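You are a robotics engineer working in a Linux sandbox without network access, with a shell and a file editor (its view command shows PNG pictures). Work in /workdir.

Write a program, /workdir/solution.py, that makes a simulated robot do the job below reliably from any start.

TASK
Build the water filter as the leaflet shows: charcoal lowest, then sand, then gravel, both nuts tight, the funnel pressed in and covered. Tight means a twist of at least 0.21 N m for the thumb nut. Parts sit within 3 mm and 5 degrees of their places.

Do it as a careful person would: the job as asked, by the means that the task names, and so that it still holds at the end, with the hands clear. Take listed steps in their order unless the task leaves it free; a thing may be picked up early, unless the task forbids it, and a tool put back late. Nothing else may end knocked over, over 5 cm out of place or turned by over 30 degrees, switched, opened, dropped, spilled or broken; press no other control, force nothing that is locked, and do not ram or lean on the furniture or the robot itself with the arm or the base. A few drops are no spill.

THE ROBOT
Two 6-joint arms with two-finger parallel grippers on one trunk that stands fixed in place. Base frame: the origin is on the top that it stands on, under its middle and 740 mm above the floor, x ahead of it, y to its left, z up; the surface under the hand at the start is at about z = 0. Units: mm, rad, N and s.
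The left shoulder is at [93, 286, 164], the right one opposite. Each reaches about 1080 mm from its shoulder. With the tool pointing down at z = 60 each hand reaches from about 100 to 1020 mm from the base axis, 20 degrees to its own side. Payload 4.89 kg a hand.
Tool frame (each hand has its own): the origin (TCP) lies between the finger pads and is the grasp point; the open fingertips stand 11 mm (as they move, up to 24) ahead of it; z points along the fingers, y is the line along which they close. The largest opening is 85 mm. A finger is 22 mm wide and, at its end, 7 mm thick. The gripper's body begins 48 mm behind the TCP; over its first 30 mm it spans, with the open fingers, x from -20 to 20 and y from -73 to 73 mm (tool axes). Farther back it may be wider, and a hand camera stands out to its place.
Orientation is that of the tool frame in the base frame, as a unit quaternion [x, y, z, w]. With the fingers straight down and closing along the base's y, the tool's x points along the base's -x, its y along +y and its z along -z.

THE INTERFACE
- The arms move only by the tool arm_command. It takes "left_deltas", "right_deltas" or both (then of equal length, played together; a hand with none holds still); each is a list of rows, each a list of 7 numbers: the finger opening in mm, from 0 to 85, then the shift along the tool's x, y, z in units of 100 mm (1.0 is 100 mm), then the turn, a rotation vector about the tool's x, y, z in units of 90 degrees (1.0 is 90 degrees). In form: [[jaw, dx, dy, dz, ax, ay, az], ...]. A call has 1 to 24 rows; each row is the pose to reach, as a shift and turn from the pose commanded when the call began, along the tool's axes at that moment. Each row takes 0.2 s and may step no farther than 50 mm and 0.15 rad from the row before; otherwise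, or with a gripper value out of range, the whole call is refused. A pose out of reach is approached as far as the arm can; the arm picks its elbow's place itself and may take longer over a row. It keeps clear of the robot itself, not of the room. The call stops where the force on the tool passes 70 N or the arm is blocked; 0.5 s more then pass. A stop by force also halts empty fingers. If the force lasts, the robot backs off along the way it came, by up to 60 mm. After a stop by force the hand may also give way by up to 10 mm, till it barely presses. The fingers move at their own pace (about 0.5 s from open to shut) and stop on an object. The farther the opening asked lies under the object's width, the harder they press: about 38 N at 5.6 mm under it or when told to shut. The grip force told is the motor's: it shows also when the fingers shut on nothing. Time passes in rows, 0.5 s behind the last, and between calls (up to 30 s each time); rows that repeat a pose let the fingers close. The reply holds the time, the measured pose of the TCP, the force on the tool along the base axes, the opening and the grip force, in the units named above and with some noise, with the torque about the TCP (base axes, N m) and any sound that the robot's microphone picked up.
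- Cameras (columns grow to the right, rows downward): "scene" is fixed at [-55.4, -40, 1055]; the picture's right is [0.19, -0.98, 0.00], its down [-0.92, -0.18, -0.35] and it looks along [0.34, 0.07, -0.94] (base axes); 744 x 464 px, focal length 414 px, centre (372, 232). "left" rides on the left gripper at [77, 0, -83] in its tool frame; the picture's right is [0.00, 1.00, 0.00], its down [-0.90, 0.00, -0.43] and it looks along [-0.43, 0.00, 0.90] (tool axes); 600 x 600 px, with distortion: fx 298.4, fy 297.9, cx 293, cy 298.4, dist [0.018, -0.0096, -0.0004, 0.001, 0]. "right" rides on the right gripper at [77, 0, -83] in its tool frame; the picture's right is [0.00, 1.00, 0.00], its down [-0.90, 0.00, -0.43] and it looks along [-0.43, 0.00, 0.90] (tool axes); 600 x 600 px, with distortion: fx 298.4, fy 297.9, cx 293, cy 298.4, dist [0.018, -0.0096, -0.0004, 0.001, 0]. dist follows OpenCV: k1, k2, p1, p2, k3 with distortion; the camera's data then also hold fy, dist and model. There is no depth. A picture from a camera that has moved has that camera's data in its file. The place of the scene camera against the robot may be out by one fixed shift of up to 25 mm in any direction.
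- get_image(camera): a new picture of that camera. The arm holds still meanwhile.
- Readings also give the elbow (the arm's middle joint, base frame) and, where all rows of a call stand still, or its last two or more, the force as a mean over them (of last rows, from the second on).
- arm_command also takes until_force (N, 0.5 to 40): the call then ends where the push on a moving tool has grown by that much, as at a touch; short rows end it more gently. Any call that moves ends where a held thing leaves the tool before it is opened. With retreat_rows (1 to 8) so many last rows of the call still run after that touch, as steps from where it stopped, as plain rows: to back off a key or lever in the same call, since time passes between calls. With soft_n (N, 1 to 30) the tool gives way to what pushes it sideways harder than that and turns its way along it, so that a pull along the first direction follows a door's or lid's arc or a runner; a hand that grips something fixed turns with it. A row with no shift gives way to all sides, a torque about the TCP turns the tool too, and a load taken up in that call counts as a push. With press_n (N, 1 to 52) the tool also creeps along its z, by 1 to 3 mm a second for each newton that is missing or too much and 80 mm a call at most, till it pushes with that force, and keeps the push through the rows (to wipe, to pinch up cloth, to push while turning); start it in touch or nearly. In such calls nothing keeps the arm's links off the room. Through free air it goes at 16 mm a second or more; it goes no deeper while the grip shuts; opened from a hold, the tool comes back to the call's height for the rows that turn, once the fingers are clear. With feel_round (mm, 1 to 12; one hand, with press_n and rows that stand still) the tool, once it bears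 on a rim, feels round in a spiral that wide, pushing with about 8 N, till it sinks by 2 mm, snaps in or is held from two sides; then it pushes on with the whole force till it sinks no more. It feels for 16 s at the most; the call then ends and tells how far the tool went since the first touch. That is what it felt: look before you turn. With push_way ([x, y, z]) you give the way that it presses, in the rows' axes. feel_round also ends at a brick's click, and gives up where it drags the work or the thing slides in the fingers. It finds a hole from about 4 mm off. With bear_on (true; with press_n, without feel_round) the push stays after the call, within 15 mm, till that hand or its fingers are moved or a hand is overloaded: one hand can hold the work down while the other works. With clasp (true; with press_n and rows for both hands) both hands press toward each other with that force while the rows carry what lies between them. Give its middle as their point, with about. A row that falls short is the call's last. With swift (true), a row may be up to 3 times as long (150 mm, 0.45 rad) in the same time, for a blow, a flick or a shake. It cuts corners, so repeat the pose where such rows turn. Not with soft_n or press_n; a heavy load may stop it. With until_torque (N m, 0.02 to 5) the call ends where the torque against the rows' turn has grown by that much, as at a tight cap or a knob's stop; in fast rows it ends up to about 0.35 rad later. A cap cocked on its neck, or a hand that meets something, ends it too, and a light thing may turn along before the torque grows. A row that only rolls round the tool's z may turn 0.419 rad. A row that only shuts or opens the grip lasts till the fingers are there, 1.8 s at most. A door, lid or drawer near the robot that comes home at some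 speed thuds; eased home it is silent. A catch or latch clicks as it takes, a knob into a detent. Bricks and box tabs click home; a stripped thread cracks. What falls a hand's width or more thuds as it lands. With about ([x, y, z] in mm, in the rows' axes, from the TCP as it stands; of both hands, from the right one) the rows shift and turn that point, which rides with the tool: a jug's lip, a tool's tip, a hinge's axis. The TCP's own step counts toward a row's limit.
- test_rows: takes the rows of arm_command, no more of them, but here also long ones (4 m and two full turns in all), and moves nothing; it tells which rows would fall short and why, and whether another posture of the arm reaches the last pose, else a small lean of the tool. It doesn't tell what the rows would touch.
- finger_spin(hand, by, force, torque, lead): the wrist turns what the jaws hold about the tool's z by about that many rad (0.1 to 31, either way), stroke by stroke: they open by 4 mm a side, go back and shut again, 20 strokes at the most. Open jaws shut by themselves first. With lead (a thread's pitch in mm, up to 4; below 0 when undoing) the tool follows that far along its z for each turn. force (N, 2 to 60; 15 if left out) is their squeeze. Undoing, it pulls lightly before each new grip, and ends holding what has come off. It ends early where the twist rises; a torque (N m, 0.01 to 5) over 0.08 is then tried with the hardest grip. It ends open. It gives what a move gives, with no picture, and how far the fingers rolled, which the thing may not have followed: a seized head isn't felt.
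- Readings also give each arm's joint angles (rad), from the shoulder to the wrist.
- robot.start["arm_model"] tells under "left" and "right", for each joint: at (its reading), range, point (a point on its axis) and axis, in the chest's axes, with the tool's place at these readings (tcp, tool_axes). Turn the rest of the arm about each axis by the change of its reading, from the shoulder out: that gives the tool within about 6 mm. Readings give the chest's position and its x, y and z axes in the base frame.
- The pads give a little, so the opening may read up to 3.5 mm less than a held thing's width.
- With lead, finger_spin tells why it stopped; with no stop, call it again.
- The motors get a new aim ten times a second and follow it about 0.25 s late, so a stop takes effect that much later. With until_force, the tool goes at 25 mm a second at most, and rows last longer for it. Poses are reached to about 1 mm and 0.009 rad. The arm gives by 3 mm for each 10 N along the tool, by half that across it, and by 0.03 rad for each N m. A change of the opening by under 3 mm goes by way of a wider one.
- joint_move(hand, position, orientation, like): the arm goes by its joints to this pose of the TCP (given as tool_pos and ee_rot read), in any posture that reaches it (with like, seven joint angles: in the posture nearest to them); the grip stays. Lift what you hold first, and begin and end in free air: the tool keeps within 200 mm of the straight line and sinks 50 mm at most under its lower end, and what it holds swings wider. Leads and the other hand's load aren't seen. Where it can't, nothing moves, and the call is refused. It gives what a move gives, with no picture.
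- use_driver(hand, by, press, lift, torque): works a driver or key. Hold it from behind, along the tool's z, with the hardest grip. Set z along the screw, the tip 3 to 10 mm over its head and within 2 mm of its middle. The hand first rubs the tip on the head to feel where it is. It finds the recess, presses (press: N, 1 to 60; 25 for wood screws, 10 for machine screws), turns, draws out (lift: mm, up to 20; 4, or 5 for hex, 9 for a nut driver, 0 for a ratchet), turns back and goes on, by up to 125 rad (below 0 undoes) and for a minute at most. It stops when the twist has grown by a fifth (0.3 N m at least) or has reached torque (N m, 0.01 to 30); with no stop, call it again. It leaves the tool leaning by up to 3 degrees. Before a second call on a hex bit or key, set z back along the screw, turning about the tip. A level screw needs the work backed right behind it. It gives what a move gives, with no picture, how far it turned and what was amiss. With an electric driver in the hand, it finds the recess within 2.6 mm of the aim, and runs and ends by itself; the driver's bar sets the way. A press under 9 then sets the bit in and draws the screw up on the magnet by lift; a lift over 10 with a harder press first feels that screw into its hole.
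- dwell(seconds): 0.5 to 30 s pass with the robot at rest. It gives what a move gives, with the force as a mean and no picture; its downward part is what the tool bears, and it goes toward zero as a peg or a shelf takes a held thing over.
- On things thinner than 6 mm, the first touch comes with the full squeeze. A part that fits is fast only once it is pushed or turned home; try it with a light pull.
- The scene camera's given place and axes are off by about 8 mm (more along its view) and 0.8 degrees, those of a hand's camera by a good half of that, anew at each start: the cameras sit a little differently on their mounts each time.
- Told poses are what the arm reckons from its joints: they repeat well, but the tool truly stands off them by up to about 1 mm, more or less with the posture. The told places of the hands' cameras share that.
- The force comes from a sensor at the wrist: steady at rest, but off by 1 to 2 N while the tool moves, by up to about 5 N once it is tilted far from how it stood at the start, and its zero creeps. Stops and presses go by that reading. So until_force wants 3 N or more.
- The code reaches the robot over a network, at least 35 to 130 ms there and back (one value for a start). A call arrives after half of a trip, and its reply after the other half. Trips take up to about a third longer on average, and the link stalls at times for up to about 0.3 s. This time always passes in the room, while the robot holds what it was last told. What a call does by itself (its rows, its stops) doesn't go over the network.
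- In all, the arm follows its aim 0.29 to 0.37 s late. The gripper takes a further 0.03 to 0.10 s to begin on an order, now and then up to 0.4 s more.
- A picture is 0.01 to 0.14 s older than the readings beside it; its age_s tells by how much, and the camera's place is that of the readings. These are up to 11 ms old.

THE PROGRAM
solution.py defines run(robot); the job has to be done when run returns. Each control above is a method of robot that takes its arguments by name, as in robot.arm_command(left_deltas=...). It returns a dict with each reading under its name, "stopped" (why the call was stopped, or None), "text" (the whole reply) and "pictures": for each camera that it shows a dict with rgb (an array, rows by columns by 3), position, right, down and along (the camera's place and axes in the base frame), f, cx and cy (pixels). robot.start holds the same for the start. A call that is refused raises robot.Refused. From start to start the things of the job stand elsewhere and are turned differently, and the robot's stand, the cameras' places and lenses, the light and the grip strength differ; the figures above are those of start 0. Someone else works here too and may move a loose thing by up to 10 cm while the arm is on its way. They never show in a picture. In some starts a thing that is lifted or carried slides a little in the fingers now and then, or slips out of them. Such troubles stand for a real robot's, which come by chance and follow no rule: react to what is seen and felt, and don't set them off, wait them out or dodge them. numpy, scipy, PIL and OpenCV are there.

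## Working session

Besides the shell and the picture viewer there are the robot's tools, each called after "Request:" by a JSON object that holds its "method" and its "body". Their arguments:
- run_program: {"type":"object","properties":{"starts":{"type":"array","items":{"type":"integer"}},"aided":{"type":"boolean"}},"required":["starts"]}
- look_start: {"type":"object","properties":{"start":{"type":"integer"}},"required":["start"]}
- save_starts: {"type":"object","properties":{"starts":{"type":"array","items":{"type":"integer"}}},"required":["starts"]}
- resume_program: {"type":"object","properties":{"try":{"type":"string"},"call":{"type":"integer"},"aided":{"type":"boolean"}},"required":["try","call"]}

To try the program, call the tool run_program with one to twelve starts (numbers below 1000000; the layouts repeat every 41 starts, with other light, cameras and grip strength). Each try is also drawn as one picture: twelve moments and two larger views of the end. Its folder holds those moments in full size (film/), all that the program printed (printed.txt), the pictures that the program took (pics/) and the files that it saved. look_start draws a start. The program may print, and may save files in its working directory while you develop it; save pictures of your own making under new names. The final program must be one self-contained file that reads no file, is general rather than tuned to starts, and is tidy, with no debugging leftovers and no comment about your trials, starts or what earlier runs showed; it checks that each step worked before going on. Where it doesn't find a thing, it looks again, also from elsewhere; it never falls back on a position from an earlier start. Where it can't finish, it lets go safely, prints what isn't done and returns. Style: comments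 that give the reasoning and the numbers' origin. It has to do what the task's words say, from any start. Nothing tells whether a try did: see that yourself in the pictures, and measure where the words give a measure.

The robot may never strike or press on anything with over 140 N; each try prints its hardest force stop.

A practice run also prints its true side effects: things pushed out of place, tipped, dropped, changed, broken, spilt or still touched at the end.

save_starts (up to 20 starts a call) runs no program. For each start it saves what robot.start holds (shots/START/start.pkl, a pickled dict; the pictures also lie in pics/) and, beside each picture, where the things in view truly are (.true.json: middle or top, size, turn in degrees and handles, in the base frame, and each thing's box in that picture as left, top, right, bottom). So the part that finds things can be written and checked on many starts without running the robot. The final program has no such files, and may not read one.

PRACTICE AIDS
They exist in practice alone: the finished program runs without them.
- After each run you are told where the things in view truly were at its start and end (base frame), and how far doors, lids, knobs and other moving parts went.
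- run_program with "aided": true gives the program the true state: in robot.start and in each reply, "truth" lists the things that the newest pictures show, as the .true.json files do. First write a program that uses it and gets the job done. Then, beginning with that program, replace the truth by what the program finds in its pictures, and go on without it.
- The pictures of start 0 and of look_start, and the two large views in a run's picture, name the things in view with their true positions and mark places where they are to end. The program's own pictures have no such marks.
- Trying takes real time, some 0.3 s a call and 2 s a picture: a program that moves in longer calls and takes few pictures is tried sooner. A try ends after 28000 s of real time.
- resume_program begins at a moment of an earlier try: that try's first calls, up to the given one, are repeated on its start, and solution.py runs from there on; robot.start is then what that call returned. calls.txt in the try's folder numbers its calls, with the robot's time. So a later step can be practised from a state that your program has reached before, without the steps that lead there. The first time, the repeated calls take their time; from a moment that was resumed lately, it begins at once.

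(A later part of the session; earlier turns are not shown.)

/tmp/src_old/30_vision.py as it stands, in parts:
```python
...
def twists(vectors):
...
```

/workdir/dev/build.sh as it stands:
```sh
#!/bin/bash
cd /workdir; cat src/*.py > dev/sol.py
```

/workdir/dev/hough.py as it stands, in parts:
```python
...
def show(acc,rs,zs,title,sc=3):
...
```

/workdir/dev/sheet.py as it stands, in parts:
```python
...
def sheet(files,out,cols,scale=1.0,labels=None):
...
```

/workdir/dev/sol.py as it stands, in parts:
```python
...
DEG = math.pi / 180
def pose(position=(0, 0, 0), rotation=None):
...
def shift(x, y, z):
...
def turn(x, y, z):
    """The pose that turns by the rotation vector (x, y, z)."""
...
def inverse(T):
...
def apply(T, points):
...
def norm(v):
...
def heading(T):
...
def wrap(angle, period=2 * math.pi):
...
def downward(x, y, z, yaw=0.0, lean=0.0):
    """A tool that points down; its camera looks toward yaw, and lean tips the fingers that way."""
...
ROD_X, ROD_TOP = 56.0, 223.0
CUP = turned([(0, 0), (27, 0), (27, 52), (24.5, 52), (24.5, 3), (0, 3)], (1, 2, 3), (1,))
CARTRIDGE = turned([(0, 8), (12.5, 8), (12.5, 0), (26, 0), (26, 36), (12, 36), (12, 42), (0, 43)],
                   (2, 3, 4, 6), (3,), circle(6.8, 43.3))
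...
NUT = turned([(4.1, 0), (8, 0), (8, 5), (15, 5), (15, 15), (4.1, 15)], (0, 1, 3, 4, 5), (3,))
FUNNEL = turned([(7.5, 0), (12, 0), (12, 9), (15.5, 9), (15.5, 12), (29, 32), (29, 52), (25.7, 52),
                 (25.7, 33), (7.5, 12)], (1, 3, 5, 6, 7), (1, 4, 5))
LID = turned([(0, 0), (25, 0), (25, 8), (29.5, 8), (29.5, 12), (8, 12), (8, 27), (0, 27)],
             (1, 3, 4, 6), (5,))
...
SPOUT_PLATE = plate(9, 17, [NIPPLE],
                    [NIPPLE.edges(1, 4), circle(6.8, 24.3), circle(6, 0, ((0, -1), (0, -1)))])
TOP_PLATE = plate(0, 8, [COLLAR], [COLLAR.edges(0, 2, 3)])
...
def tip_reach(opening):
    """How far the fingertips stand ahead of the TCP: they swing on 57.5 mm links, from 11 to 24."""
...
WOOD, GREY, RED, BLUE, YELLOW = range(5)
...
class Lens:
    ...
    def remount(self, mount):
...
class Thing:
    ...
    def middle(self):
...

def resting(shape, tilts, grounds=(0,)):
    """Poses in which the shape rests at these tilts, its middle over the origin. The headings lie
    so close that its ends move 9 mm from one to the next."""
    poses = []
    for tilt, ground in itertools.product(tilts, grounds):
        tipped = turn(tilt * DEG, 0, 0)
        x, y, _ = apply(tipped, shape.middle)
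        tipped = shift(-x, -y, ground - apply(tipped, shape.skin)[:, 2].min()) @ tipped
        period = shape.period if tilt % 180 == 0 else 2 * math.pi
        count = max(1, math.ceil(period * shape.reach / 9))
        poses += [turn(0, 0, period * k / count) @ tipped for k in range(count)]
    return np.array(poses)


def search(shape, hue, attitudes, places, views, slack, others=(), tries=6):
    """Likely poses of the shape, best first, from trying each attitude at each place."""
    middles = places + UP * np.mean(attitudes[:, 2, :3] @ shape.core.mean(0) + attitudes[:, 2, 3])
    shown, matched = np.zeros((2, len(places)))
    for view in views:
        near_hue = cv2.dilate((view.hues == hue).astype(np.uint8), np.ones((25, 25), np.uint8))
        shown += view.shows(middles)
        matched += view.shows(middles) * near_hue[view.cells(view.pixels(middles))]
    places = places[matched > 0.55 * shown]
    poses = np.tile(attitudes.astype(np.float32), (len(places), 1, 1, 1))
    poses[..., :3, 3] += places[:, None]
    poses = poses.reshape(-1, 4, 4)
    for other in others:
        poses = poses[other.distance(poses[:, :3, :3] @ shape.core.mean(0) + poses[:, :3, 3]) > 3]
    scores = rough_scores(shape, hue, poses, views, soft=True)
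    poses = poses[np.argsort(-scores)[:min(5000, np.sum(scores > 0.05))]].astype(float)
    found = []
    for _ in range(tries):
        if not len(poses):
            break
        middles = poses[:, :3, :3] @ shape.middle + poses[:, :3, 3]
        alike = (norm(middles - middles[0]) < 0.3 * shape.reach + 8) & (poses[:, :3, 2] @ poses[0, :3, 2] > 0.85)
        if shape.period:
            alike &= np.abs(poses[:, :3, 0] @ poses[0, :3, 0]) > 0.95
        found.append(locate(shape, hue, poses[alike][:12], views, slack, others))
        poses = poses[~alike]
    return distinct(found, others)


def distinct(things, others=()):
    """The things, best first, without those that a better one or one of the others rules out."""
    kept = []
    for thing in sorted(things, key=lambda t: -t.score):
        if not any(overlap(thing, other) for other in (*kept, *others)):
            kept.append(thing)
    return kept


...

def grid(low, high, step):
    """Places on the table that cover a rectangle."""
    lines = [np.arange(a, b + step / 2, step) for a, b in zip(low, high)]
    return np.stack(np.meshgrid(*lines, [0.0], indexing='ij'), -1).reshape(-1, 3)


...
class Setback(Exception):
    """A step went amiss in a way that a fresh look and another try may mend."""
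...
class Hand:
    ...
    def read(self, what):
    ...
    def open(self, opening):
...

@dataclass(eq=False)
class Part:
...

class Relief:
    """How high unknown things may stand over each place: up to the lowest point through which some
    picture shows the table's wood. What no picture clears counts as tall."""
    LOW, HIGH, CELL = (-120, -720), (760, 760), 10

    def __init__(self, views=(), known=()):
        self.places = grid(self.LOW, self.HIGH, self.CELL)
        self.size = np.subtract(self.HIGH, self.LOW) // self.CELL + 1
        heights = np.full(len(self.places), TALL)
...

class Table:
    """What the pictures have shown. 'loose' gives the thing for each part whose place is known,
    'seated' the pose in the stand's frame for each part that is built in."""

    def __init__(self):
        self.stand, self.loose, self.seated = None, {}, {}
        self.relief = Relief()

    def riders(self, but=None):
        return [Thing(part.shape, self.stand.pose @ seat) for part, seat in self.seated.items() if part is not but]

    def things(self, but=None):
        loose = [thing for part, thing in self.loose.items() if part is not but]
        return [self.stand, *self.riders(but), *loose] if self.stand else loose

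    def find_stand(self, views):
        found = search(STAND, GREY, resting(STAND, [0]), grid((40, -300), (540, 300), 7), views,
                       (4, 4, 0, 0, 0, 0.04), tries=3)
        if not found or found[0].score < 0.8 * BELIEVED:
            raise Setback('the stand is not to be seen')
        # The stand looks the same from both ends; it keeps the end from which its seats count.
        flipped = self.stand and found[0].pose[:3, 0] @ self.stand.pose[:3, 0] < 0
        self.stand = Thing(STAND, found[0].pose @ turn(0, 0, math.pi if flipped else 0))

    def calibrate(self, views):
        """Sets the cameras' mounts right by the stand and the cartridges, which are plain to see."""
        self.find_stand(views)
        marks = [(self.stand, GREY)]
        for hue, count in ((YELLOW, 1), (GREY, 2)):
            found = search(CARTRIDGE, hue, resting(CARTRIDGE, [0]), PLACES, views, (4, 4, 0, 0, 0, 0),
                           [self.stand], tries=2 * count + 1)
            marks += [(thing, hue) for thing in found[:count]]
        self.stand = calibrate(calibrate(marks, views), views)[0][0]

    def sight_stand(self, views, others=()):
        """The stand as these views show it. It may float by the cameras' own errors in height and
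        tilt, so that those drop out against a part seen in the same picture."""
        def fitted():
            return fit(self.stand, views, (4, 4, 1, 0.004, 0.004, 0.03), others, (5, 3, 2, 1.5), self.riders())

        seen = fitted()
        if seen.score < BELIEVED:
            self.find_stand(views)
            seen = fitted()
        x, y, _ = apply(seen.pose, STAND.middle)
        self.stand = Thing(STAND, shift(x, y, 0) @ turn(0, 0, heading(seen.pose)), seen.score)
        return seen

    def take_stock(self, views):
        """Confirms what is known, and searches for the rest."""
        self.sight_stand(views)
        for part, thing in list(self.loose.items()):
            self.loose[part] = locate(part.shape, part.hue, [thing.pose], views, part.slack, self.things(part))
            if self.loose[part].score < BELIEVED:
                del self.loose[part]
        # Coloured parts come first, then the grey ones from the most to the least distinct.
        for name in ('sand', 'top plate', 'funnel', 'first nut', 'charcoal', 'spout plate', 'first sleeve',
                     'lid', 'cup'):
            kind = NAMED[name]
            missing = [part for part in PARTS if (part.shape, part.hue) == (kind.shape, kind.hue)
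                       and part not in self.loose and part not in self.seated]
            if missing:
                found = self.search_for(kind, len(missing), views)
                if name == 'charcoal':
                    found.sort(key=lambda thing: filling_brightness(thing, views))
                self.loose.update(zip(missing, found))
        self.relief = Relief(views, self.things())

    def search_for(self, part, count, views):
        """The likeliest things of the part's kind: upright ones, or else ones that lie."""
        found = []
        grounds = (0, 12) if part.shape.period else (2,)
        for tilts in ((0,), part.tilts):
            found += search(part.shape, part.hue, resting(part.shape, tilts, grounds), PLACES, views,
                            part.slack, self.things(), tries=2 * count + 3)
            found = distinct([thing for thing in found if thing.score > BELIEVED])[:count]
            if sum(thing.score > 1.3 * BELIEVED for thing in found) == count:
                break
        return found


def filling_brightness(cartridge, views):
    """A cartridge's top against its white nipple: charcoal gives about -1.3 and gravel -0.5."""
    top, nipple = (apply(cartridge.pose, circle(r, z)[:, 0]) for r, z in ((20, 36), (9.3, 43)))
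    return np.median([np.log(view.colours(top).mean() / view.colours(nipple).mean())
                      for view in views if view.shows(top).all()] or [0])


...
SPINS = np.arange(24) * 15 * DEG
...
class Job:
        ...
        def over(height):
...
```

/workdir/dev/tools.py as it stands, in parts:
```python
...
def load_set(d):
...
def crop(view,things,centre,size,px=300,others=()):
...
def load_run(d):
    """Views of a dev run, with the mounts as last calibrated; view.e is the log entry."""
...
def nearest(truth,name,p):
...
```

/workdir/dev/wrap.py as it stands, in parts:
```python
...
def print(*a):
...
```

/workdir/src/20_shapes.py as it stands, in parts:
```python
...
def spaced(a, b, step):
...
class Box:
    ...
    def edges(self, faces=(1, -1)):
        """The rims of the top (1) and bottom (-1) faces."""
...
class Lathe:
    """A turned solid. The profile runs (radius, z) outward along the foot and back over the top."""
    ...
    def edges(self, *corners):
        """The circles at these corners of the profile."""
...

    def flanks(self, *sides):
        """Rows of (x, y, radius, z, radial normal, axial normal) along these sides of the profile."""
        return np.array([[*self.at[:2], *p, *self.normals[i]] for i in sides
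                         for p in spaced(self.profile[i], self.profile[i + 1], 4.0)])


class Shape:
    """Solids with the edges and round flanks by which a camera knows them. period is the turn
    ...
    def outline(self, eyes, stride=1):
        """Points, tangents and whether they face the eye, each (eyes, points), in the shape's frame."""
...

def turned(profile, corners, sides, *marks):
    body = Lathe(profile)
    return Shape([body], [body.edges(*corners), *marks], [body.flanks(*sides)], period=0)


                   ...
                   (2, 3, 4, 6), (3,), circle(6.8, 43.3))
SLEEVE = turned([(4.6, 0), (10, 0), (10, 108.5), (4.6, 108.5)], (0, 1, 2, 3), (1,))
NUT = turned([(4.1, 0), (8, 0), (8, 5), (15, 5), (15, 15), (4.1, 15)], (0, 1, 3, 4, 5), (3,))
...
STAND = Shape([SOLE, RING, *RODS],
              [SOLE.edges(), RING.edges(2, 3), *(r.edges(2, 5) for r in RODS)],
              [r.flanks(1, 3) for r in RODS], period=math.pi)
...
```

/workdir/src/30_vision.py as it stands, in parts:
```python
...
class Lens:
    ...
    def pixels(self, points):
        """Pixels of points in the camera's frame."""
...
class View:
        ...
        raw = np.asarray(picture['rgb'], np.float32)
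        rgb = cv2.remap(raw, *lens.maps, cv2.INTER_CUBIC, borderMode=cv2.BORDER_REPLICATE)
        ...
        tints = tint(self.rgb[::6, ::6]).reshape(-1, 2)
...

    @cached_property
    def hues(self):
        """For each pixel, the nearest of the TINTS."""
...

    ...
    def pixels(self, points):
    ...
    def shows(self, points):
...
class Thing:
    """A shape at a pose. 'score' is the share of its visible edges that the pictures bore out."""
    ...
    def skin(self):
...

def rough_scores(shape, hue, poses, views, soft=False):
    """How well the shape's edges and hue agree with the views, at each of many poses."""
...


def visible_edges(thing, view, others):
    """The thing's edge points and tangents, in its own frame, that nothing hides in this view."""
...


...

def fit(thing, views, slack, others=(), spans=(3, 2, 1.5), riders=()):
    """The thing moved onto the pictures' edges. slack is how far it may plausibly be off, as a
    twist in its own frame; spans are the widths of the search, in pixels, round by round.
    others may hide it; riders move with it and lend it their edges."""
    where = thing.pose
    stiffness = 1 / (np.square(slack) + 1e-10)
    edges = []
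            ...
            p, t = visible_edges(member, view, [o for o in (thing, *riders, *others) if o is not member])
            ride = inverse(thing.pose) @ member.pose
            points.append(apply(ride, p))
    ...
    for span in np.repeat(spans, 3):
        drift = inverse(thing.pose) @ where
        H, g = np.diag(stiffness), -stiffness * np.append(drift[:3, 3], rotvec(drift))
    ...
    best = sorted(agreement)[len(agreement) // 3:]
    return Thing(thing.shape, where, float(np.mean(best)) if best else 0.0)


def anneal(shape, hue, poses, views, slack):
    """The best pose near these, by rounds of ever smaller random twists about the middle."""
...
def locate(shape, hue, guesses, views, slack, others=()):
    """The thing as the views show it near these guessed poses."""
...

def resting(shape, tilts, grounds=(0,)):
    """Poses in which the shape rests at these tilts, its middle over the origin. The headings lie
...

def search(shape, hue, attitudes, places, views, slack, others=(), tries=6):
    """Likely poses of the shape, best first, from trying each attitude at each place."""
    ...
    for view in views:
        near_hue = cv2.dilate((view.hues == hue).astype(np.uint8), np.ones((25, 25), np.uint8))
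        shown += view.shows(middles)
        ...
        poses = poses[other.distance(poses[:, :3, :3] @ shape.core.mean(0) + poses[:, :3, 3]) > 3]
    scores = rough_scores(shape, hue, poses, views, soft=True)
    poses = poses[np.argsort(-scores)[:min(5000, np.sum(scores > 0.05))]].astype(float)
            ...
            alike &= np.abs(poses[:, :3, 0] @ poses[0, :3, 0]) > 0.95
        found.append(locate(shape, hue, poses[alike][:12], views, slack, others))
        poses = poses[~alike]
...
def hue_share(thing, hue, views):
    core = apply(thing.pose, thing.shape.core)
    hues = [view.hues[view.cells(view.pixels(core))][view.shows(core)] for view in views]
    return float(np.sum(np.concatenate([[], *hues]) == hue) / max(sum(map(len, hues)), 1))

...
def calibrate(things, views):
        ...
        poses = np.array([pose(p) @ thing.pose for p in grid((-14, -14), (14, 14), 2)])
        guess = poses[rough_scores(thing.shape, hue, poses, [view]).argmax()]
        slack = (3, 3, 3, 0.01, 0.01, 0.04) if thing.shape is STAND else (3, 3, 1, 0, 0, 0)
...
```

View /workdir/view/show.png

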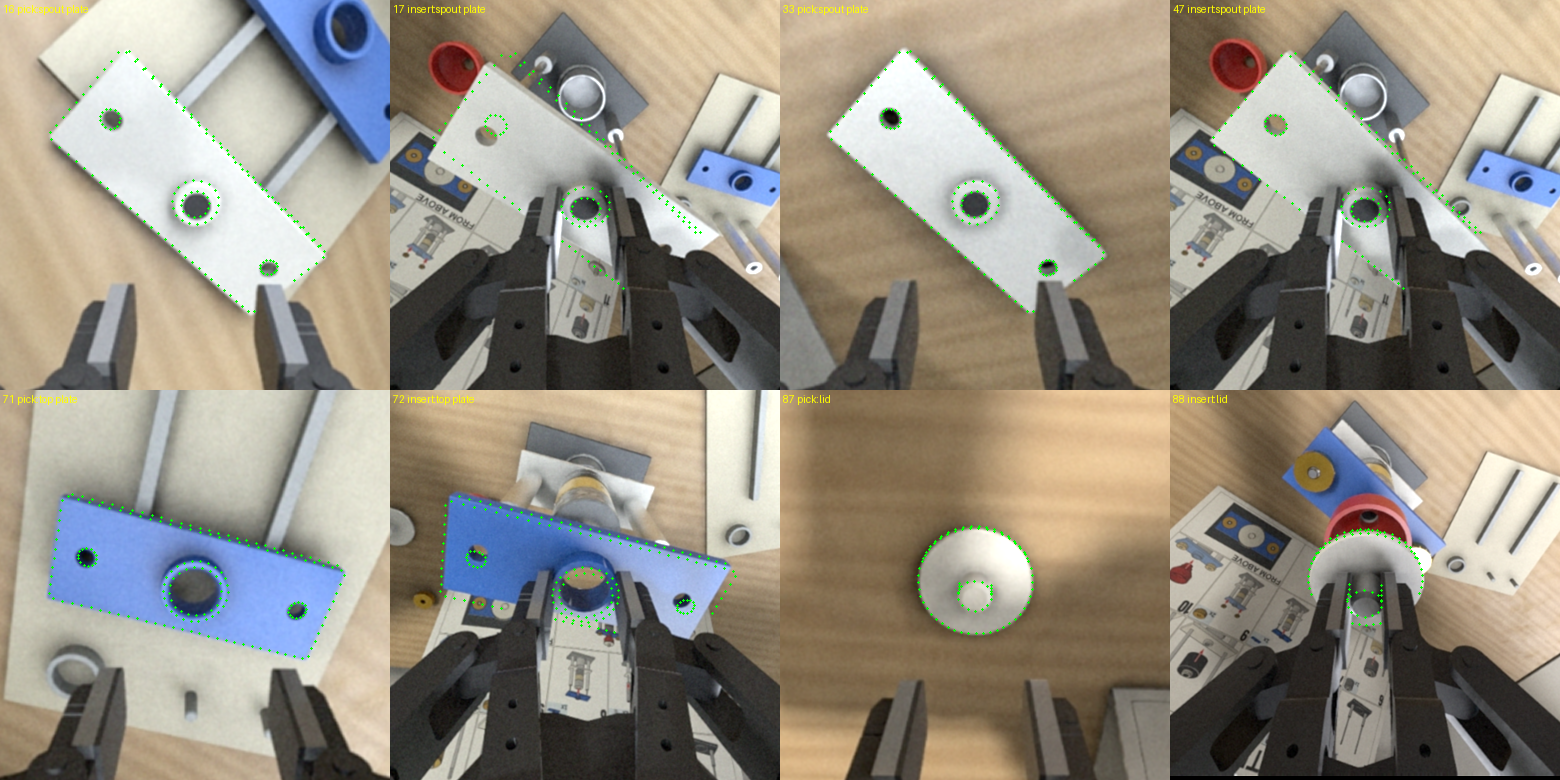

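```bash
cd /workdir && cp -r src src_v1 && python3 - <<'E'
import re
p='src/30_vision.py'; s=open(p).read()

s=s.replace('''    @cached_property
    def sharp(self):''','''    def tinted(self, hue, cells):
        """Whether these pixels may have the hue. An overexposed one may have any."""
        return (self.hues[cells] == hue) | (self.rgb[..., 0][cells] > 248)

    @cached_property
    def sharp(self):''')

a=s.index('def rough_scores'); b=s.index('def visible_edges')
s=s[:a]+'''def rough_scores(shape, poses, views, hue=None, soft=False):
    """How well the shape's edges, and its hue if given, agree with the views at each of many poses."""
    stride = max(1, (len(shape.edges) + 2 * len(shape.flanks)) // 50)
    total, count = np.zeros((2, len(poses)))
    for view, first in itertools.product(views, range(0, len(poses), 4000)):
        placed = (inverse(view.camera) @ poses[first:first + 4000]).astype(np.float32)
        rotations, origins = placed[:, :3, :3].transpose(0, 2, 1), placed[:, None, :3, 3]
        share = shown = np.ones(len(placed), bool)
        if hue is not None:
            cells = view.cells(view.lens.pixels(shape.core @ rotations + origins))
            clear = view.clear[cells]
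            shown = clear.mean(1) > 0.6
            share = (view.tinted(hue, cells) & clear).sum(1) / np.maximum(clear.sum(1), 1)
        count[first:first + 4000] += shown
        worth = np.flatnonzero(shown & (share > 0.3))
        rotations, origins = rotations[worth], origins[worth]
        points, tangents, facing = shape.outline(-(rotations @ origins.transpose(0, 2, 1))[..., 0], stride)
        points, tangents = points @ rotations + origins, tangents @ rotations
        run = tangents[..., :2] * points[..., 2:] - points[..., :2] * tangents[..., 2:]
        run = run[..., 0] + 1j * run[..., 1]
        cells = view.cells(view.lens.pixels(points))
        agree = -((view.soft if soft else view.sharp)[cells] * run.conj() / (run + 1e-6)).real
        counted = facing & view.clear[cells]
        agree = (agree * counted).sum(1) / np.maximum(counted.sum(1), 0.7 * facing.sum(1) + 1)
        total[first + worth] += agree * np.minimum(share[worth] + 0.3, 1)
    # The extra half view keeps a place that few views show from winning by luck.
    return total / (count + 0.5)


'''+s[b:]

s=s.replace('''def fit(thing, views, slack, others=(), spans=(3, 2, 1.5), riders=()):
    """The thing moved onto the pictures' edges. slack is how far it may plausibly be off, as a
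    twist in its own frame; spans are the widths of the search, in pixels, round by round.
    others may hide it; riders move with it and lend it their edges."""
    where = thing.pose
''','''def fit(thing, views, slack, others=(), spans=(3, 2, 1.5), riders=(), frame=None):
    """The thing moved onto the pictures' edges. slack is how far it may plausibly be off, as a
    twist of the frame (the base's axes at its middle, if none is given); spans are the widths of
    the search, in pixels, round by round. others may hide it; riders lend it their edges."""
    where = frame = pose(thing.middle) if frame is None else frame
''')
s=s.replace("ride = inverse(thing.pose) @ member.pose","ride = inverse(frame) @ member.pose")
s=s.replace("drift = inverse(thing.pose) @ where","drift = inverse(frame) @ where")
s=s.replace("return Thing(thing.shape, where, float(np.mean(best)) if best else 0.0)","return Thing(thing.shape, where @ inverse(frame) @ thing.pose, float(np.mean(best)) if best else 0.0)")

a=s.index('def anneal'); b=s.index('def resting')
s=s[:a]+'''def locate(shape, guesses, views, slack, others=(), hue=None, frame=None):
    """The thing as the views show it near these guessed poses: rounds of ever smaller random
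    twists bring it within the few pixels from which a fit takes hold."""
    poses, dice = np.array(guesses), np.random.default_rng(0)
    pivot = pose(apply(poses[0], shape.middle)) if frame is None else frame
    count = max(400, 2400 // max(len(views), 1))
    for scale in (1.0, 0.8, 0.6, 0.45, 0.3, 0.2):
        steps = pivot @ twists(dice.normal(size=(count, 6)) * slack * scale) @ inverse(pivot)
        poses = np.concatenate([poses, steps @ poses[dice.integers(len(poses), size=count)]])
        poses = poses[np.argsort(-rough_scores(shape, poses, views, hue, soft=scale > 0.7))[:12]]
    thing = fit(Thing(shape, poses[0]), views, np.multiply(slack, 0.5), others, frame=frame)
    if hue is not None:
        thing.score *= min(hue_share(thing, hue, views) + 0.4, 1)
    return thing


def showing(views, thing):
    return [view for view in views if view.shows(apply(thing.pose, thing.shape.core)).mean() > 0.5]


def leeway(thing):
    """How far a coarse guess at a resting thing may be off. Plates often lean on the parts holder;
    a round thing on its end stands straight, and pictures would show a small tilt only faintly."""
    if thing.shape is STAND:
        return 4, 4, 0, 0, 0, 0.04
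    if thing.shape.period:
        return 4, 4, 4, 0.15, 0.15, 0.05
    return (4, 4, 2, 0, 0, 0) if math.sin(thing.tilt) < 0.01 else (4, 4, 2, 0.06, 0.06, 0.12)


def settled(shape, hue, guesses, views, others=()):
    """A resting thing as many views show it. One within 2.5 mm of the table stands on it."""
    guess = Thing(shape, guesses[0])
    thing = locate(shape, guesses, showing(views, guess), leeway(guess), others, hue)
    lowest = thing.skin[:, 2].min()
    return Thing(shape, shift(0, 0, -lowest if lowest < 2.5 else 0) @ thing.pose, thing.score)


'''+s[b:]

s=s.replace("def search(shape, hue, attitudes, places, views, slack, others=(), tries=6):","def search(shape, hue, attitudes, places, views, others=(), tries=6):")
s=s.replace("near_hue = cv2.dilate((view.hues == hue).astype(np.uint8), np.ones((25, 25), np.uint8))","near_hue = cv2.dilate(view.tinted(hue, ...).astype(np.uint8), np.ones((25, 25), np.uint8))")
s=s.replace("scores = rough_scores(shape, hue, poses, views, soft=True)","scores = rough_scores(shape, poses, views, hue, soft=True)")
s=s.replace("found.append(locate(shape, hue, poses[alike][:12], views, slack, others))","found.append(settled(shape, hue, poses[alike][:12], views, others))")
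s=s.replace('''    hues = [view.hues[view.cells(view.pixels(core))][view.shows(core)] for view in views]
    return float(np.sum(np.concatenate([[], *hues]) == hue) / max(sum(map(len, hues)), 1))''','''    tinted = [view.tinted(hue, view.cells(view.pixels(core)))[view.shows(core)] for view in views]
    return sum(map(np.sum, tinted)) / max(sum(map(len, tinted)), 1)''')
s=s.replace("rough_scores(thing.shape, hue, poses, [view]).argmax()","rough_scores(thing.shape, poses, [view], hue).argmax()")
open(p,'w').write(s)

p='src/20_shapes.py'; s=open(p).read()
s=s.replace('''    def flanks(self, *sides):
        """Rows of (x, y, radius, z, radial normal, axial normal) along these sides of the profile."""
        return np.array([[*self.at[:2], *p, *self.normals[i]] for i in sides
                         for p in spaced(self.profile[i], self.profile[i + 1], 4.0)])''','''    def flanks(self, *sides, step=4.0):
        """Rows of (x, y, radius, z, radial normal, axial normal) along these sides of the profile."""
        return np.array([[*self.at[:2], *p, *self.normals[i]] for i in sides
                         for p in spaced(self.profile[i], self.profile[i + 1], step)])''')
s=s.replace('''def turned(profile, corners, sides, *marks):
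    body = Lathe(profile)
    return Shape([body], [body.edges(*corners), *marks], [body.flanks(*sides)], period=0)''','''def turned(profile, corners, sides, *marks, step=4.0):
    body = Lathe(profile)
    return Shape([body], [body.edges(*corners), *marks], [body.flanks(*sides, step=step)], period=0)''')
s=s.replace('''SLEEVE = turned([(4.6, 0), (10, 0), (10, 108.5), (4.6, 108.5)], (0, 1, 2, 3), (1,))''','''# A sleeve's flanks mirror the table, so they count for less than its ends.
SLEEVE = turned([(4.6, 0), (10, 0), (10, 108.5), (4.6, 108.5)], (0, 1, 2, 3), (1,), step=12.0)''')
open(p,'w').write(s)
E
cat dev/t8.py; cat dev/smoke.py; cat dev/fake.py; cat dev/data.py; cat dev/sheet.py
```

```text
from fake import *
np.set_printoptions(precision=1,suppress=True,linewidth=200)
for st in map(int,sys.argv[1:]):
    R=Fake(st); J=Job(R); t0=time.time(); J.begin(); print('begin',R.t,time.time()-t0)
    for hand in J.hands:
        J.work_with(hand)
        for x,y,yaw in VIEWPOINTS:
            n=len(R.trace); t=R.t; J.travel(downward(x, hand.side * y, 330, hand.side * yaw * DEG, -0.25)); print(hand.name,x,y,yaw,round(R.t-t,1),max(T[2,3] for h,T in R.trace[n:]).round(),J.gap(hand,hand.aim,85,[]).round())
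    print('survey',R.t,time.time()-t0)
    L,V,T=load_set(f'runs/010_start{st}'); S=[v for v in V if v.tag=='survey']
    t0=time.time(); J.table.calibrate(S); print('cal',time.time()-t0); J.table.take_stock(S); print('stock',time.time()-t0)
    for p,f in J.table.loose.items():
        t=min(T,key=lambda t:np.hypot(*(f.middle[:2]-t['centre'][:2]))); print('   ',p.name,'%.2f'%f.score,t['name'],(f.middle-t['centre']).round(1),'tilt',round(f.tilt/DEG),t['tilt'])
    cv2.imwrite(f'view/relief{st}.png',cv2.resize(cv2.applyColorMap((J.table.relief.heights*255/TALL).astype(np.uint8)[::-1,::-1],cv2.COLORMAP_JET),None,fx=5,fy=5,interpolation=0))
    for p in PARTS:
        if p not in J.table.loose: continue
        t0=time.time(); hand,grip=J.plan_grip(p); t1=time.time()-t0; J.work_with(hand); hand.jaw=p.width+14; tool=J.table.loose[p].pose@grip
        g=J.gap(hand,tool,round(p.width+14),J.table.things(p))
        J.travel(tool@shift(0,0,-HOVER)); hand.move(tool); R.w=p.width; hand.shut(); del J.table.loose[p]; hand.load=Thing(p.shape,inverse(grip)); hand.rise(35)
        gap,seat=J.best_seat(hand,p,hand.load.pose); n=len(R.trace)
        if seat is not None: J.travel(J.table.stand.pose@shift(0,0,J.clear_height(p))@seat@inverse(hand.load.pose))
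        print(p.name,hand.name,'lean',round(angle_between(grip[:3,2],-UP)/DEG),'gap',round(g,1),'seat gap',round(gap,1),'yaw',round(heading(inverse(J.table.stand.pose)@hand.aim)/DEG),'top',max(T[2,3] for h,T in R.trace[n-1:]).round(),'cpu',round(t1,1),round(time.time()-t0,1))
        R.w=0; hand.open(p.width+8); J.table.seated[p]=seat
"""Runs solution.py offline with canned pictures and a vision that believes its priors."""
import sys,os; sys.path.insert(0,'/workdir'); 
from fake import *
import solution as S
from truth import truth
os.chdir('/tmp'); st=int(sys.argv[1]) if len(sys.argv)>1 else 0
class F2(Fake):
    def get_image(s,camera):
        p=dict(s.start['pictures'][camera]); h=[h for h in S.G['job'].hands if h.name==camera][0]; C=s.T[camera]@h.lens.told
        p.update(position=C[:3,3],right=C[:3,0],down=C[:3,1],along=C[:3,2]); return dict(pictures={camera:p})
    def arm_command(s,**k):
        rows=k.get('left_deltas') or k.get('right_deltas'); s.w=S.NAMED[S.G['tag'].split(':')[1]].width if rows[-1][0]==0 else 0
        r=Fake.arm_command(s,**k); r['time_s']=s.t; return r
    def finger_spin(s,**k): return dict(s.r,text='rose to the torque')
L,V,T=load_set(f'/workdir/runs/010_start{st}'); SV=[v for v in V if v.tag=='survey']
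tb=Table(); tb.calibrate(SV); tb.take_stock(SV)
def stock(self,views):
    if not self.loose and not self.seated:
        self.stand=S.Thing(S.STAND,tb.stand.pose); self.loose={S.NAMED[p.name]:S.Thing(S.NAMED[p.name].shape,t.pose) for p,t in tb.loose.items()}; self.relief.heights=tb.relief.heights
S.Table.take_stock=stock; S.Table.calibrate=lambda *a:None
S.anneal=lambda shape,hue,poses,*a:poses[0]; S.hue_share=lambda *a:1; S.fit=lambda thing,*a,**k:S.Thing(thing.shape,thing.pose,0.6)
S.run(F2(st)); print(open("log.txt").read()[-300:])
"""Offline robot: kinematics only; survey pictures come from an old dataset."""
from tools import *
import sol
class Fake:
    class Refused(Exception): pass
    def __init__(s,start):
        s.start=pickle.load(open(f'/workdir/shots/{start}/start.pkl','rb')); s.r={k:v for k,v in s.start.items()}; s.t=0
        s.T={h:pose(s.r[h+'_tool_pos'],Rotation.from_quat(s.r[h+'_ee_rot']).as_matrix()) for h in('left','right')}; s.trace=[]
    def arm_command(s,left_deltas=None,right_deltas=None,**k):
        h='left' if left_deltas else 'right'; rows=left_deltas or right_deltas; T0=prev=s.T[h]; assert 1<=len(rows)<=24
        for r in rows:
            T=T0@twist(np.r_[np.array(r[1:4])*100,np.array(r[4:])*math.pi/2]); d=inverse(prev)@T
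            assert norm(d[:3,3])<=50 and norm(rotvec(d))<=0.15 and 0<=r[0]<=85,(d,r); prev=T; s.trace.append((h,T))
        s.T[h]=T; s.t+=0.2*len(rows)+0.5
        s.r=dict(s.r,stopped=None,text='',**{h+'_tool_pos':T[:3,3],h+'_ee_rot':Rotation.from_matrix(T[:3,:3]).as_quat(),h+'_width':max(rows[-1][0],s.__dict__.get('w',0))}); return s.r
    def dwell(s,seconds): s.t+=seconds; return s.r
import pickle,glob,cv2,numpy as np
def dataset(d):
    log=pickle.load(open(d+'/log.pkl','rb'))
    f=sorted(x for x in glob.glob(d+'/pics/*.png') if '/000_' not in x)
    assert len(f)==len(log),(len(f),len(log))
    T=[]
    for e,x in zip(log,f):
        e['cam']['rgb']=cv2.imread(x)[...,::-1].copy(); e['file']=x
        for t in e['truth']:
            if not any(u['name']==t['name'] and np.linalg.norm(np.array(u['centre'])-t['centre'])<15 for u in T): T.append(t)
    return log,T
import sys
from PIL import Image, ImageDraw
def sheet(files,out,cols,scale=1.0,labels=None):
    ims=[Image.open(f).convert('RGB') if isinstance(f,str) else Image.fromarray(f) for f in files]
    w=max(i.width for i in ims);h=max(i.height for i in ims)
    w=int(w*scale);h=int(h*scale)
    rows=(len(ims)+cols-1)//cols
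    S=Image.new('RGB',(w*cols,h*rows))
    for k,i in enumerate(ims):
        i=i.resize((int(i.width*scale),int(i.height*scale)),Image.LANCZOS)
        d=ImageDraw.Draw(i); d.text((3,3),str(labels[k] if labels else (files[k][-32:] if isinstance(files[k],str) else k)),fill=(255,255,0))
        S.paste(i,((k%cols)*w,(k//cols)*h))
    S.save(out)
if __name__=='__main__':
    sheet(sys.argv[4:],sys.argv[1],int(sys.argv[2]),float(sys.argv[3]))
```

```bash
cd /workdir && python3 - <<'E'
p='src/30_vision.py'; s=open(p).read()
s=s.replace('''def resting(shape, tilts, grounds=(0,)):
    """Poses in which the shape rests at these tilts, its middle over the origin. The headings lie
    so close that its ends move 9 mm from one to the next."""
    poses = []
    for tilt, ground in itertools.product(tilts, grounds):
        tipped = turn(tilt * DEG, 0, 0)
        x, y, _ = apply(tipped, shape.middle)
        tipped = shift(-x, -y, ground - apply(tipped, shape.skin)[:, 2].min()) @ tipped
''','''def grounded(shape, attitude):
    """The shift that sets the shape on the table in this attitude, its middle over the origin."""
    x, y, _ = apply(attitude, shape.middle)
    return shift(-x, -y, -apply(attitude, shape.skin)[:, 2].min())


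def resting(shape, tilts):
    """Poses in which the shape rests at these tilts. The headings lie so close that its ends move
    9 mm from one to the next."""
    poses = []
    for tilt in tilts:
        tipped = grounded(shape, turn(tilt * DEG, 0, 0)) @ turn(tilt * DEG, 0, 0)
''')
s=s.replace('''def grid(low, high, step):
    """Places on the table that cover a rectangle."""
    lines = [np.arange(a, b + step / 2, step) for a, b in zip(low, high)]
    return np.stack(np.meshgrid(*lines, [0.0], indexing='ij'), -1).reshape(-1, 3)''','''def grid(low, high, step, levels=(0.0,)):
    """Places that cover a rectangle, on the table or at these levels."""
    lines = [np.arange(a, b + step / 2, step) for a, b in zip(low, high)]
    return np.stack(np.meshgrid(*lines, levels, indexing='ij'), -1).reshape(-1, 3)''')
open(p,'w').write(s)

p='src/50_room.py'; s=open(p).read()
a=s.index('@dataclass'); b=s.index('class Relief')
s=s[:a]+'''SPINS = tuple(np.arange(24) * 15 * DEG)


@dataclass(frozen=True)
class Hold:
    """A place by which a part can be held: round unless it allows only some spins of the hand."""
    width: float
    height: float   # of that place in the part
    depth: float    # how far past it the fingertips go
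    along: float = 0.0
    spins: tuple = SPINS

    def grip(self, spin, lean):
        """A tool pose in the part's frame; with no lean the fingers point down the part's axis."""
        return downward(self.along, 0, self.height, spin, lean) @ shift(0, 0, self.depth - tip_reach(self.width))


@dataclass(eq=False)
class Part:
    name: str
    shape: Shape
    hue: int
    seat: tuple         # x and z of its foot in the stand's frame
    entry: float        # how far over its place of rest it first meets the filter
    holds: tuple        # best first
    tilts: tuple        # the tilts, in degrees, at which it can lie other than upright
    releases: tuple     # the tilts at which it may be let go on the table, best first
    thread: float = 0   # how far over its seat it comes to rest, to be screwed down from there

    def seats(self, height=0.0):
        """Its seat in the stand's frame, at each turn that it may have there."""
        x, z = self.seat
        return [shift(x, 0, z + height) @ turn(0, 0, a) for a in (SPINS[::12] if self.shape.period else SPINS)]


def plate_holds(boss, height):
    """A plate's round boss leaves the hand free to turn clear of the rods. Its edges, near either
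    end, serve to turn it over."""
    return boss, *(Hold(54, height, 8, along, SPINS[::12]) for along in (-45, 45))


# The seats follow from the parts' heights, stacked on the sole and on the rods' shoulders. Grips
# go as deep as the part or the 37 mm pads allow.
CUP_KIND = dict(shape=CUP, entry=6, holds=(Hold(54, 39, 13),), tilts=(90, 180), releases=(0, 20, 90))
CARTRIDGE_KIND = dict(shape=CARTRIDGE, entry=7, holds=(Hold(52, 23, 13),), tilts=(90, 180), releases=(0, 20, 90))
SLEEVE_KIND = dict(shape=SLEEVE, entry=135, holds=(Hold(20, 92, 13),), tilts=(90,), releases=(0,))
NUT_KIND = dict(shape=NUT, entry=11, holds=(Hold(30, 10, 6),), tilts=(90, 180), releases=(0, 90), thread=7.5)
PARTS = (
    Part('cup', hue=GREY, seat=(0, 12), **CUP_KIND),
    Part('spout plate', SPOUT_PLATE, GREY, (0, 71), 143, plate_holds(Hold(24, 20.5, 3.2), 13), (180,), (0, 30, 45, 60)),
    Part('charcoal', hue=GREY, seat=(0, 88), **CARTRIDGE_KIND),
    Part('sand', hue=YELLOW, seat=(0, 124), **CARTRIDGE_KIND),
    Part('gravel', hue=GREY, seat=(0, 160), **CARTRIDGE_KIND),
    Part('first sleeve', hue=GREY, seat=(ROD_X, 88), **SLEEVE_KIND),
    Part('second sleeve', hue=GREY, seat=(-ROD_X, 88), **SLEEVE_KIND),
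    Part('top plate', TOP_PLATE, BLUE, (0, 196.5), 26.5, plate_holds(Hold(32, 14, 5.3), 4), (180,), (0, 30, 45, 60)),
    Part('first nut', hue=YELLOW, seat=(ROD_X, 204.5), **NUT_KIND),
    Part('second nut', hue=YELLOW, seat=(-ROD_X, 204.5), **NUT_KIND),
    Part('funnel', FUNNEL, RED, (0, 205.8), 9, (Hold(58, 41, 13),), (62, 90, 180), (0, 62)),
    Part('lid', LID, GREY, (0, 249.8), 8, (Hold(16, 19.5, 6.5), Hold(59, 10, 8)), (145, 180), (0, 20, 40)),
)
NAMED = {part.name: part for part in PARTS}

TABLE_TOP = (-20, -560), (660, 640)     # the part of it between the robot and the wall
TALL = 290.0                            # over the leaflet, the tallest thing on the table
WALL_X = 715.0
BELIEVED = 0.36                         # the score from which a fit counts as a sighting


'''+s[b:]
a=s.index('class Table'); b=s.index('def filling_brightness')
s=s[:a]+'''class Table:
    """What the pictures have shown. 'loose' gives the thing for each part whose place is known,
    'seated' lists the parts that are built in."""

    def __init__(self):
        self.stand, self.loose, self.seated = None, {}, []
        self.relief, self.first_views = Relief(), None

    def riders(self):
        return [Thing(part.shape, self.stand.pose @ part.seats()[0]) for part in self.seated]

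    def things(self, but=None):
        loose = [thing for part, thing in self.loose.items() if part is not but]
        return [self.stand, *self.riders(), *loose] if self.stand else loose

    def height_in_seat(self, part):
        """How far over its seat a loose part is, or infinity if it isn't in line with the seat."""
        off = inverse(self.stand.pose @ part.seats()[0]) @ self.loose[part].pose
        askew = abs(wrap(heading(off), math.pi)) if part.shape.period else 0
        return off[2, 3] if norm(off[:2, 3]) < 3.5 and max(askew, self.loose[part].tilt) < 5 * DEG else math.inf

    def find_stand(self, views):
        found = search(STAND, GREY, resting(STAND, [0]), grid((40, -300), (540, 300), 7), views, tries=3)
        if not found or found[0].score < 0.8 * BELIEVED:
            raise Setback('the stand is not to be seen')
        # The stand looks the same from both ends; it keeps the end from which its seats count.
        flipped = self.stand and found[0].pose[:3, 0] @ self.stand.pose[:3, 0] < 0
        self.stand = Thing(STAND, found[0].pose @ turn(0, 0, math.pi if flipped else 0))

    def calibrate(self, views):
        """Sets the cameras' mounts right by the stand and the cartridges, which are plain to see."""
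        self.find_stand(views)
        marks = [(self.stand, GREY)]
        for hue, count in ((YELLOW, 1), (GREY, 2)):
            found = search(CARTRIDGE, hue, resting(CARTRIDGE, [0]), grid(*TABLE_TOP, 7), views, [self.stand],
                           tries=2 * count + 1)
            marks += [(Thing(CARTRIDGE, shift(*thing.middle[:2], 0)), hue) for thing in found[:count]]
        self.stand = calibrate(calibrate(marks, views), views)[0][0]

    def sight_stand(self, views, others=()):
        """Puts the stand where these views show it. Returns it as seen: afloat by the cameras' own
        errors in height and tilt, so that those drop out against a part in the same picture."""
        def fitted():
            return fit(self.stand, views, (4, 4, 1, 0.004, 0.004, 0.03), others, (5, 3, 2, 1.5), self.riders())

        seen = fitted()
        if seen.score < BELIEVED:
            self.find_stand(views)
            seen = fitted()
        if seen.score < 0.8 * BELIEVED:
            raise Setback('the stand does not look as it should')
        self.stand = Thing(STAND, shift(*seen.middle[:2], 0) @ turn(0, 0, heading(seen.pose)), seen.score)
        return seen

    def take_stock(self, views):
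        """Confirms what is known, and searches for the rest."""
        if not self.first_views:
            self.calibrate(views)
        self.sight_stand(views)
        for part, thing in list(self.loose.items()):
            self.loose[part] = settled(part.shape, part.hue, [thing.pose], views, self.things(part))
            if self.loose[part].score < BELIEVED:
                del self.loose[part]
        # Coloured parts come first, then the grey ones from the most to the least distinct.
        for name in ('sand', 'top plate', 'funnel', 'first nut', 'charcoal', 'spout plate', 'first sleeve',
                     'lid', 'cup'):
            kind = NAMED[name]
            missing = [part for part in PARTS if (part.shape, part.hue) == (kind.shape, kind.hue)
                       and part not in self.loose and part not in self.seated]
            if missing:
                found = self.search_for(missing[0], len(missing), views)
                if name == 'charcoal':
                    found.sort(key=lambda thing: filling_brightness(thing, views))
                self.loose.update(zip(missing, found))
        self.relief, self.first_views = Relief(views, self.things()), self.first_views or views

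    def search_for(self, part, count, views):
        """The likeliest things of the part's kind: upright ones, or else ones that lie."""
        shape, things = part.shape, self.things()
        # The parts holder is 5 mm thick, and its rails for the plates stand higher.
        places = grid(*TABLE_TOP, 7, (0, 12) if shape.period else (2,))
        found = []
        if self.first_views:
            # A part that was lost may have landed in the stand or in its seat.
            x, y, _ = self.stand.middle
            places = np.vstack([places, grid((x - 80, y - 80), (x + 80, y + 80), 7, (12, 88, part.seat[1]))])
            found.append(settled(shape, part.hue, [self.stand.pose @ part.seats(part.thread)[0]], views, things))

        def merit(thing):
            """A lost part is most likely where the first pictures showed nothing like it."""
            before = fit(thing, self.first_views, np.zeros(6), (), (1.5,)).score if self.first_views else 1
            return thing.score + max(thing.score - before, 0) + 0.1 * (thing.tilt < 45 * DEG)

        for tilts in ((0,), part.tilts):
            found += distinct(search(shape, part.hue, resting(shape, tilts), places, views, things, 2 * count + 4), things)
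            found = distinct(sorted((t for t in found if t.score > BELIEVED), key=merit, reverse=True))[:count]
            if sum(thing.score > 1.3 * BELIEVED for thing in found) == count and not self.first_views:
                break
        return found


'''+s[b:]
s=s.replace("found += distinct(search(shape, part.hue, resting(shape, tilts), places, views, things, 2 * count + 4), things)","found += search(shape, part.hue, resting(shape, tilts), places, views, things, 2 * count + 4)")
open(p,'w').write(s)

p='src/30_vision.py'; s=open(p).read()
s=s.replace('''    return distinct(found, others)
''','''    return distinct(sorted(found, key=lambda thing: -thing.score), others)
''')
s=s.replace('''    """The things, best first, without those that a better one or one of the others rules out."""
    kept = []
    for thing in sorted(things, key=lambda t: -t.score):''','''    """The things without those that an earlier one, or one of the others, rules out."""
    kept = []
    for thing in things:''')
open(p,'w').write(s)
E
cat > dev/t9.py <<'E'
"""t9.py run [first_pic ...]: offline surveys on logged pictures; prints the candidates for lost parts"""
from tools import *
import sol
np.set_printoptions(precision=1,suppress=True,linewidth=200)
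run=sys.argv[1]
def report(tb,T,only=None):
    out=[]
    for p,f in tb.loose.items():
        if only and p.name not in only: continue
        t=nearest(T,p.name,f.middle); e=f.middle-t['centre'] if t else np.ones(3)*999
        bad=norm(e)>3.5 or abs(f.tilt/DEG-t['tilt'])>4
        out.append(f"{p.name.replace('first ','').replace('second ','')} {f.score:.2f}"+(f" !{f.middle} err{e} tilt {f.tilt/DEG:.0f}/{t and t['tilt']}" if bad else f" z{e[2]:+.1f}"))
    print(run,'; '.join(out))
if run.startswith('010'):
    L,V,T=load_set(f'/workdir/runs/{run}'); S=[v for v in V if v.tag=='survey']; firsts=[]
else:
    log,V=load_run(run); S=[V[i] for i in range(12)]; T=[t for v in S for t in v.e['truth']]
    for v in S: v.lens.remount(v.lens.told)
    firsts=[i for i in range(12,len(log)) if log[i]['tag'].startswith('survey') and not log[i-1]['tag'].startswith('survey')]
t0=time.time(); tb=Table(); tb.take_stock(S); report(tb,T); print('   n',len(tb.loose),'cpu',round(time.time()-t0))
_search=sol.search
def search(*a,**k):
    r=_search(*a,**k); print('      cands',[(round(t.score,2),t.middle.round().tolist(),round(t.tilt/DEG)) for t in r[:3]]); return r
sol.search=search
for i in firsts:
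    S=[V[k] for k in range(i,i+12)]; e=S[0].e; T=[t for v in S for t in v.e['truth']]
    tb.seated=[NAMED[n] for n in e['seated']]; tb.stand=Thing(STAND,e['stand']); old=tb.loose
    tb.loose={NAMED[n]:Thing(NAMED[n].shape,P) for n,P in e['loose'].items()}
    miss=[p.name for p in PARTS if p not in tb.seated and p not in tb.loose]
    t0=time.time(); tb.take_stock(S); print('  resurvey',i,miss,'cpu',round(time.time()-t0),'n',len(tb.loose)+len(tb.seated)); report(tb,T,miss)
E
dev/build.sh; cd dev; export OMP_NUM_THREADS=1; (python3 t9.py 013_start0 > /tmp/a.txt 2>&1 &  python3 t9.py 013_start2 > /tmp/b.txt 2>&1; wait); cat /tmp/a.txt /tmp/b.txt
```

```text
013_start0 sand 0.68 z-0.6; top plate 0.79 z-0.7; funnel 0.64 z+0.8; nut 0.68 z-0.5; nut 0.55 z-0.5; charcoal 0.75 z-0.6; gravel 0.58 z-0.6; spout plate 0.77 z-0.2; sleeve 0.64 z-0.0; sleeve 0.60 z+0.3; lid 0.68 z-0.5; cup 0.50 z+0.0
   n 12 cpu 49
      cands [(0.68, [124.0, 43.0, 21.0], 0)]
      cands [(0.59, [124.0, 43.0, 21.0], 180)]
  resurvey 30 ['sand'] cpu 11 n 12
013_start0 sand 0.59 ![123.7  43.3  21.4] err[-1.3  0.3 -0.6] tilt 180/0
      cands [(0.2, [513.0, 190.0, 54.0], 0), (0.16, [519.0, -196.0, 54.0], 0), (0.15, [221.0, -387.0, 54.0], 0)]
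      cands [(0.49, [474.0, 146.0, 14.0], 91), (0.47, [520.0, -489.0, 26.0], 72), (np.float64(0.45), [481.0, -129.0, 21.0], 83)]
  resurvey 61 ['second sleeve'] cpu 25 n 12
013_start0 sleeve 0.47 ![ 519.9 -489.2   26.3] err[ 105.9 -428.2 -115.7] tilt 72/0
013_start2 sand 0.64 z-0.6; top plate 0.84 z-0.6; funnel 0.79 z+1.1; nut 0.68 z-0.5; nut 0.64 z-0.5; charcoal 0.76 z-0.6; gravel 0.62 z-0.6; spout plate 0.81 z-0.1; sleeve 0.61 z+1.2; sleeve 0.59 z+1.1; lid 0.76 z-0.5; cup 0.72 z+0.0
   n 12 cpu 43
      cands [(0.56, [464.0, 314.0, 59.0], 0), (0.22, [286.0, 15.0, 72.0], 0), (0.21, [577.0, 191.0, 63.0], 0)]
      cands [(0.5, [531.0, -129.0, 21.0], 84), (0.49, [524.0, 147.0, 13.0], 91), (0.39, [526.0, -526.0, 19.0], 99)]
  resurvey 41 ['second sleeve'] cpu 22 n 12
013_start2 sleeve 0.56 z+0.4
```

```bash
cd /workdir/dev && cat > /tmp/v.py <<'E'
from tools import *
log,V=load_run('013_start0'); ims=[];lab=[]
for i in range(61,73):
    v=V[i]; t=nearest(v.e['truth'],'first sleeve',(187,66,10))
    if t and norm(np.subtract(t['centre'],(187,66,10)))<30 and v.shows(np.array([187,66,10.])): T=t; ims.append(crop(v,[],(187,66,10),200,300)); lab.append(str(i))
print(T)
for i in (63,64,69):
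    ims.append(crop(V[i],[],(480,0,10),400,300)); lab.append(str(i))
sheet(ims,'/workdir/view/show.png',5,1.0,lab)
E
PYTHONPATH=. python3 /tmp/v.py
```

```text
Traceback (most recent call last):
  File "/tmp/v.py", line 1, in <module>
    from tools import *
  File "/workdir/dev/tools.py", line 3, in <module>
    from sol import *
  File "/workdir/dev/sol.py", line 6, in <module>
    import cv2
ModuleNotFoundError: No module named 'cv2'
```

View /workdir/view/show.png

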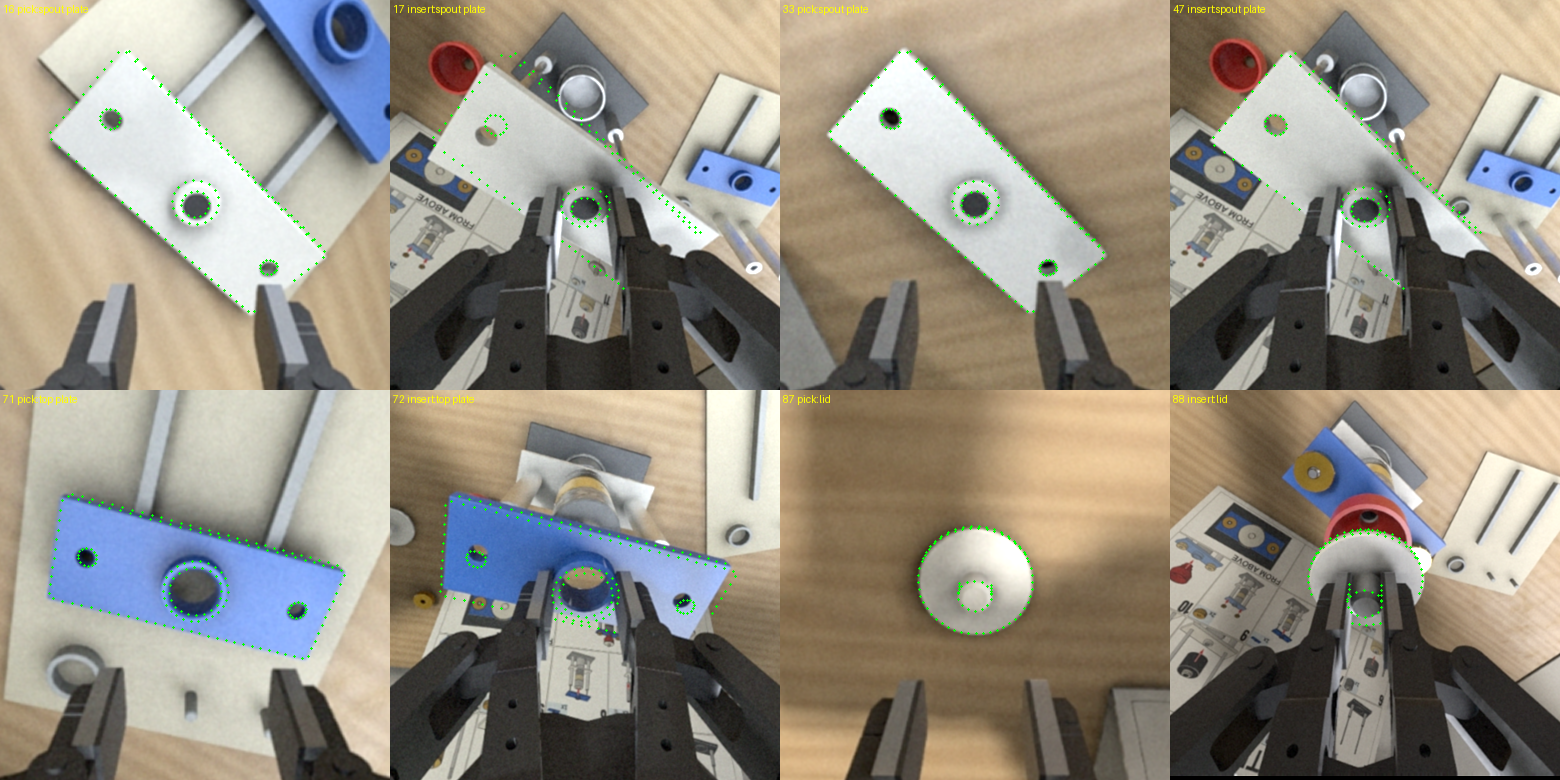

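```bash
cd /workdir/dev && cp /tmp/v.py v.py && python3 v.py
```

```text
{'name': 'spacer sleeve', 'centre': [187.0, 66.0, 9.0], 'size': [20.0, 20.0, 108.0], 'yaw': 130.0, 'tilt': 90, 'foot_top_z': [-4.0, 22.0]}
```

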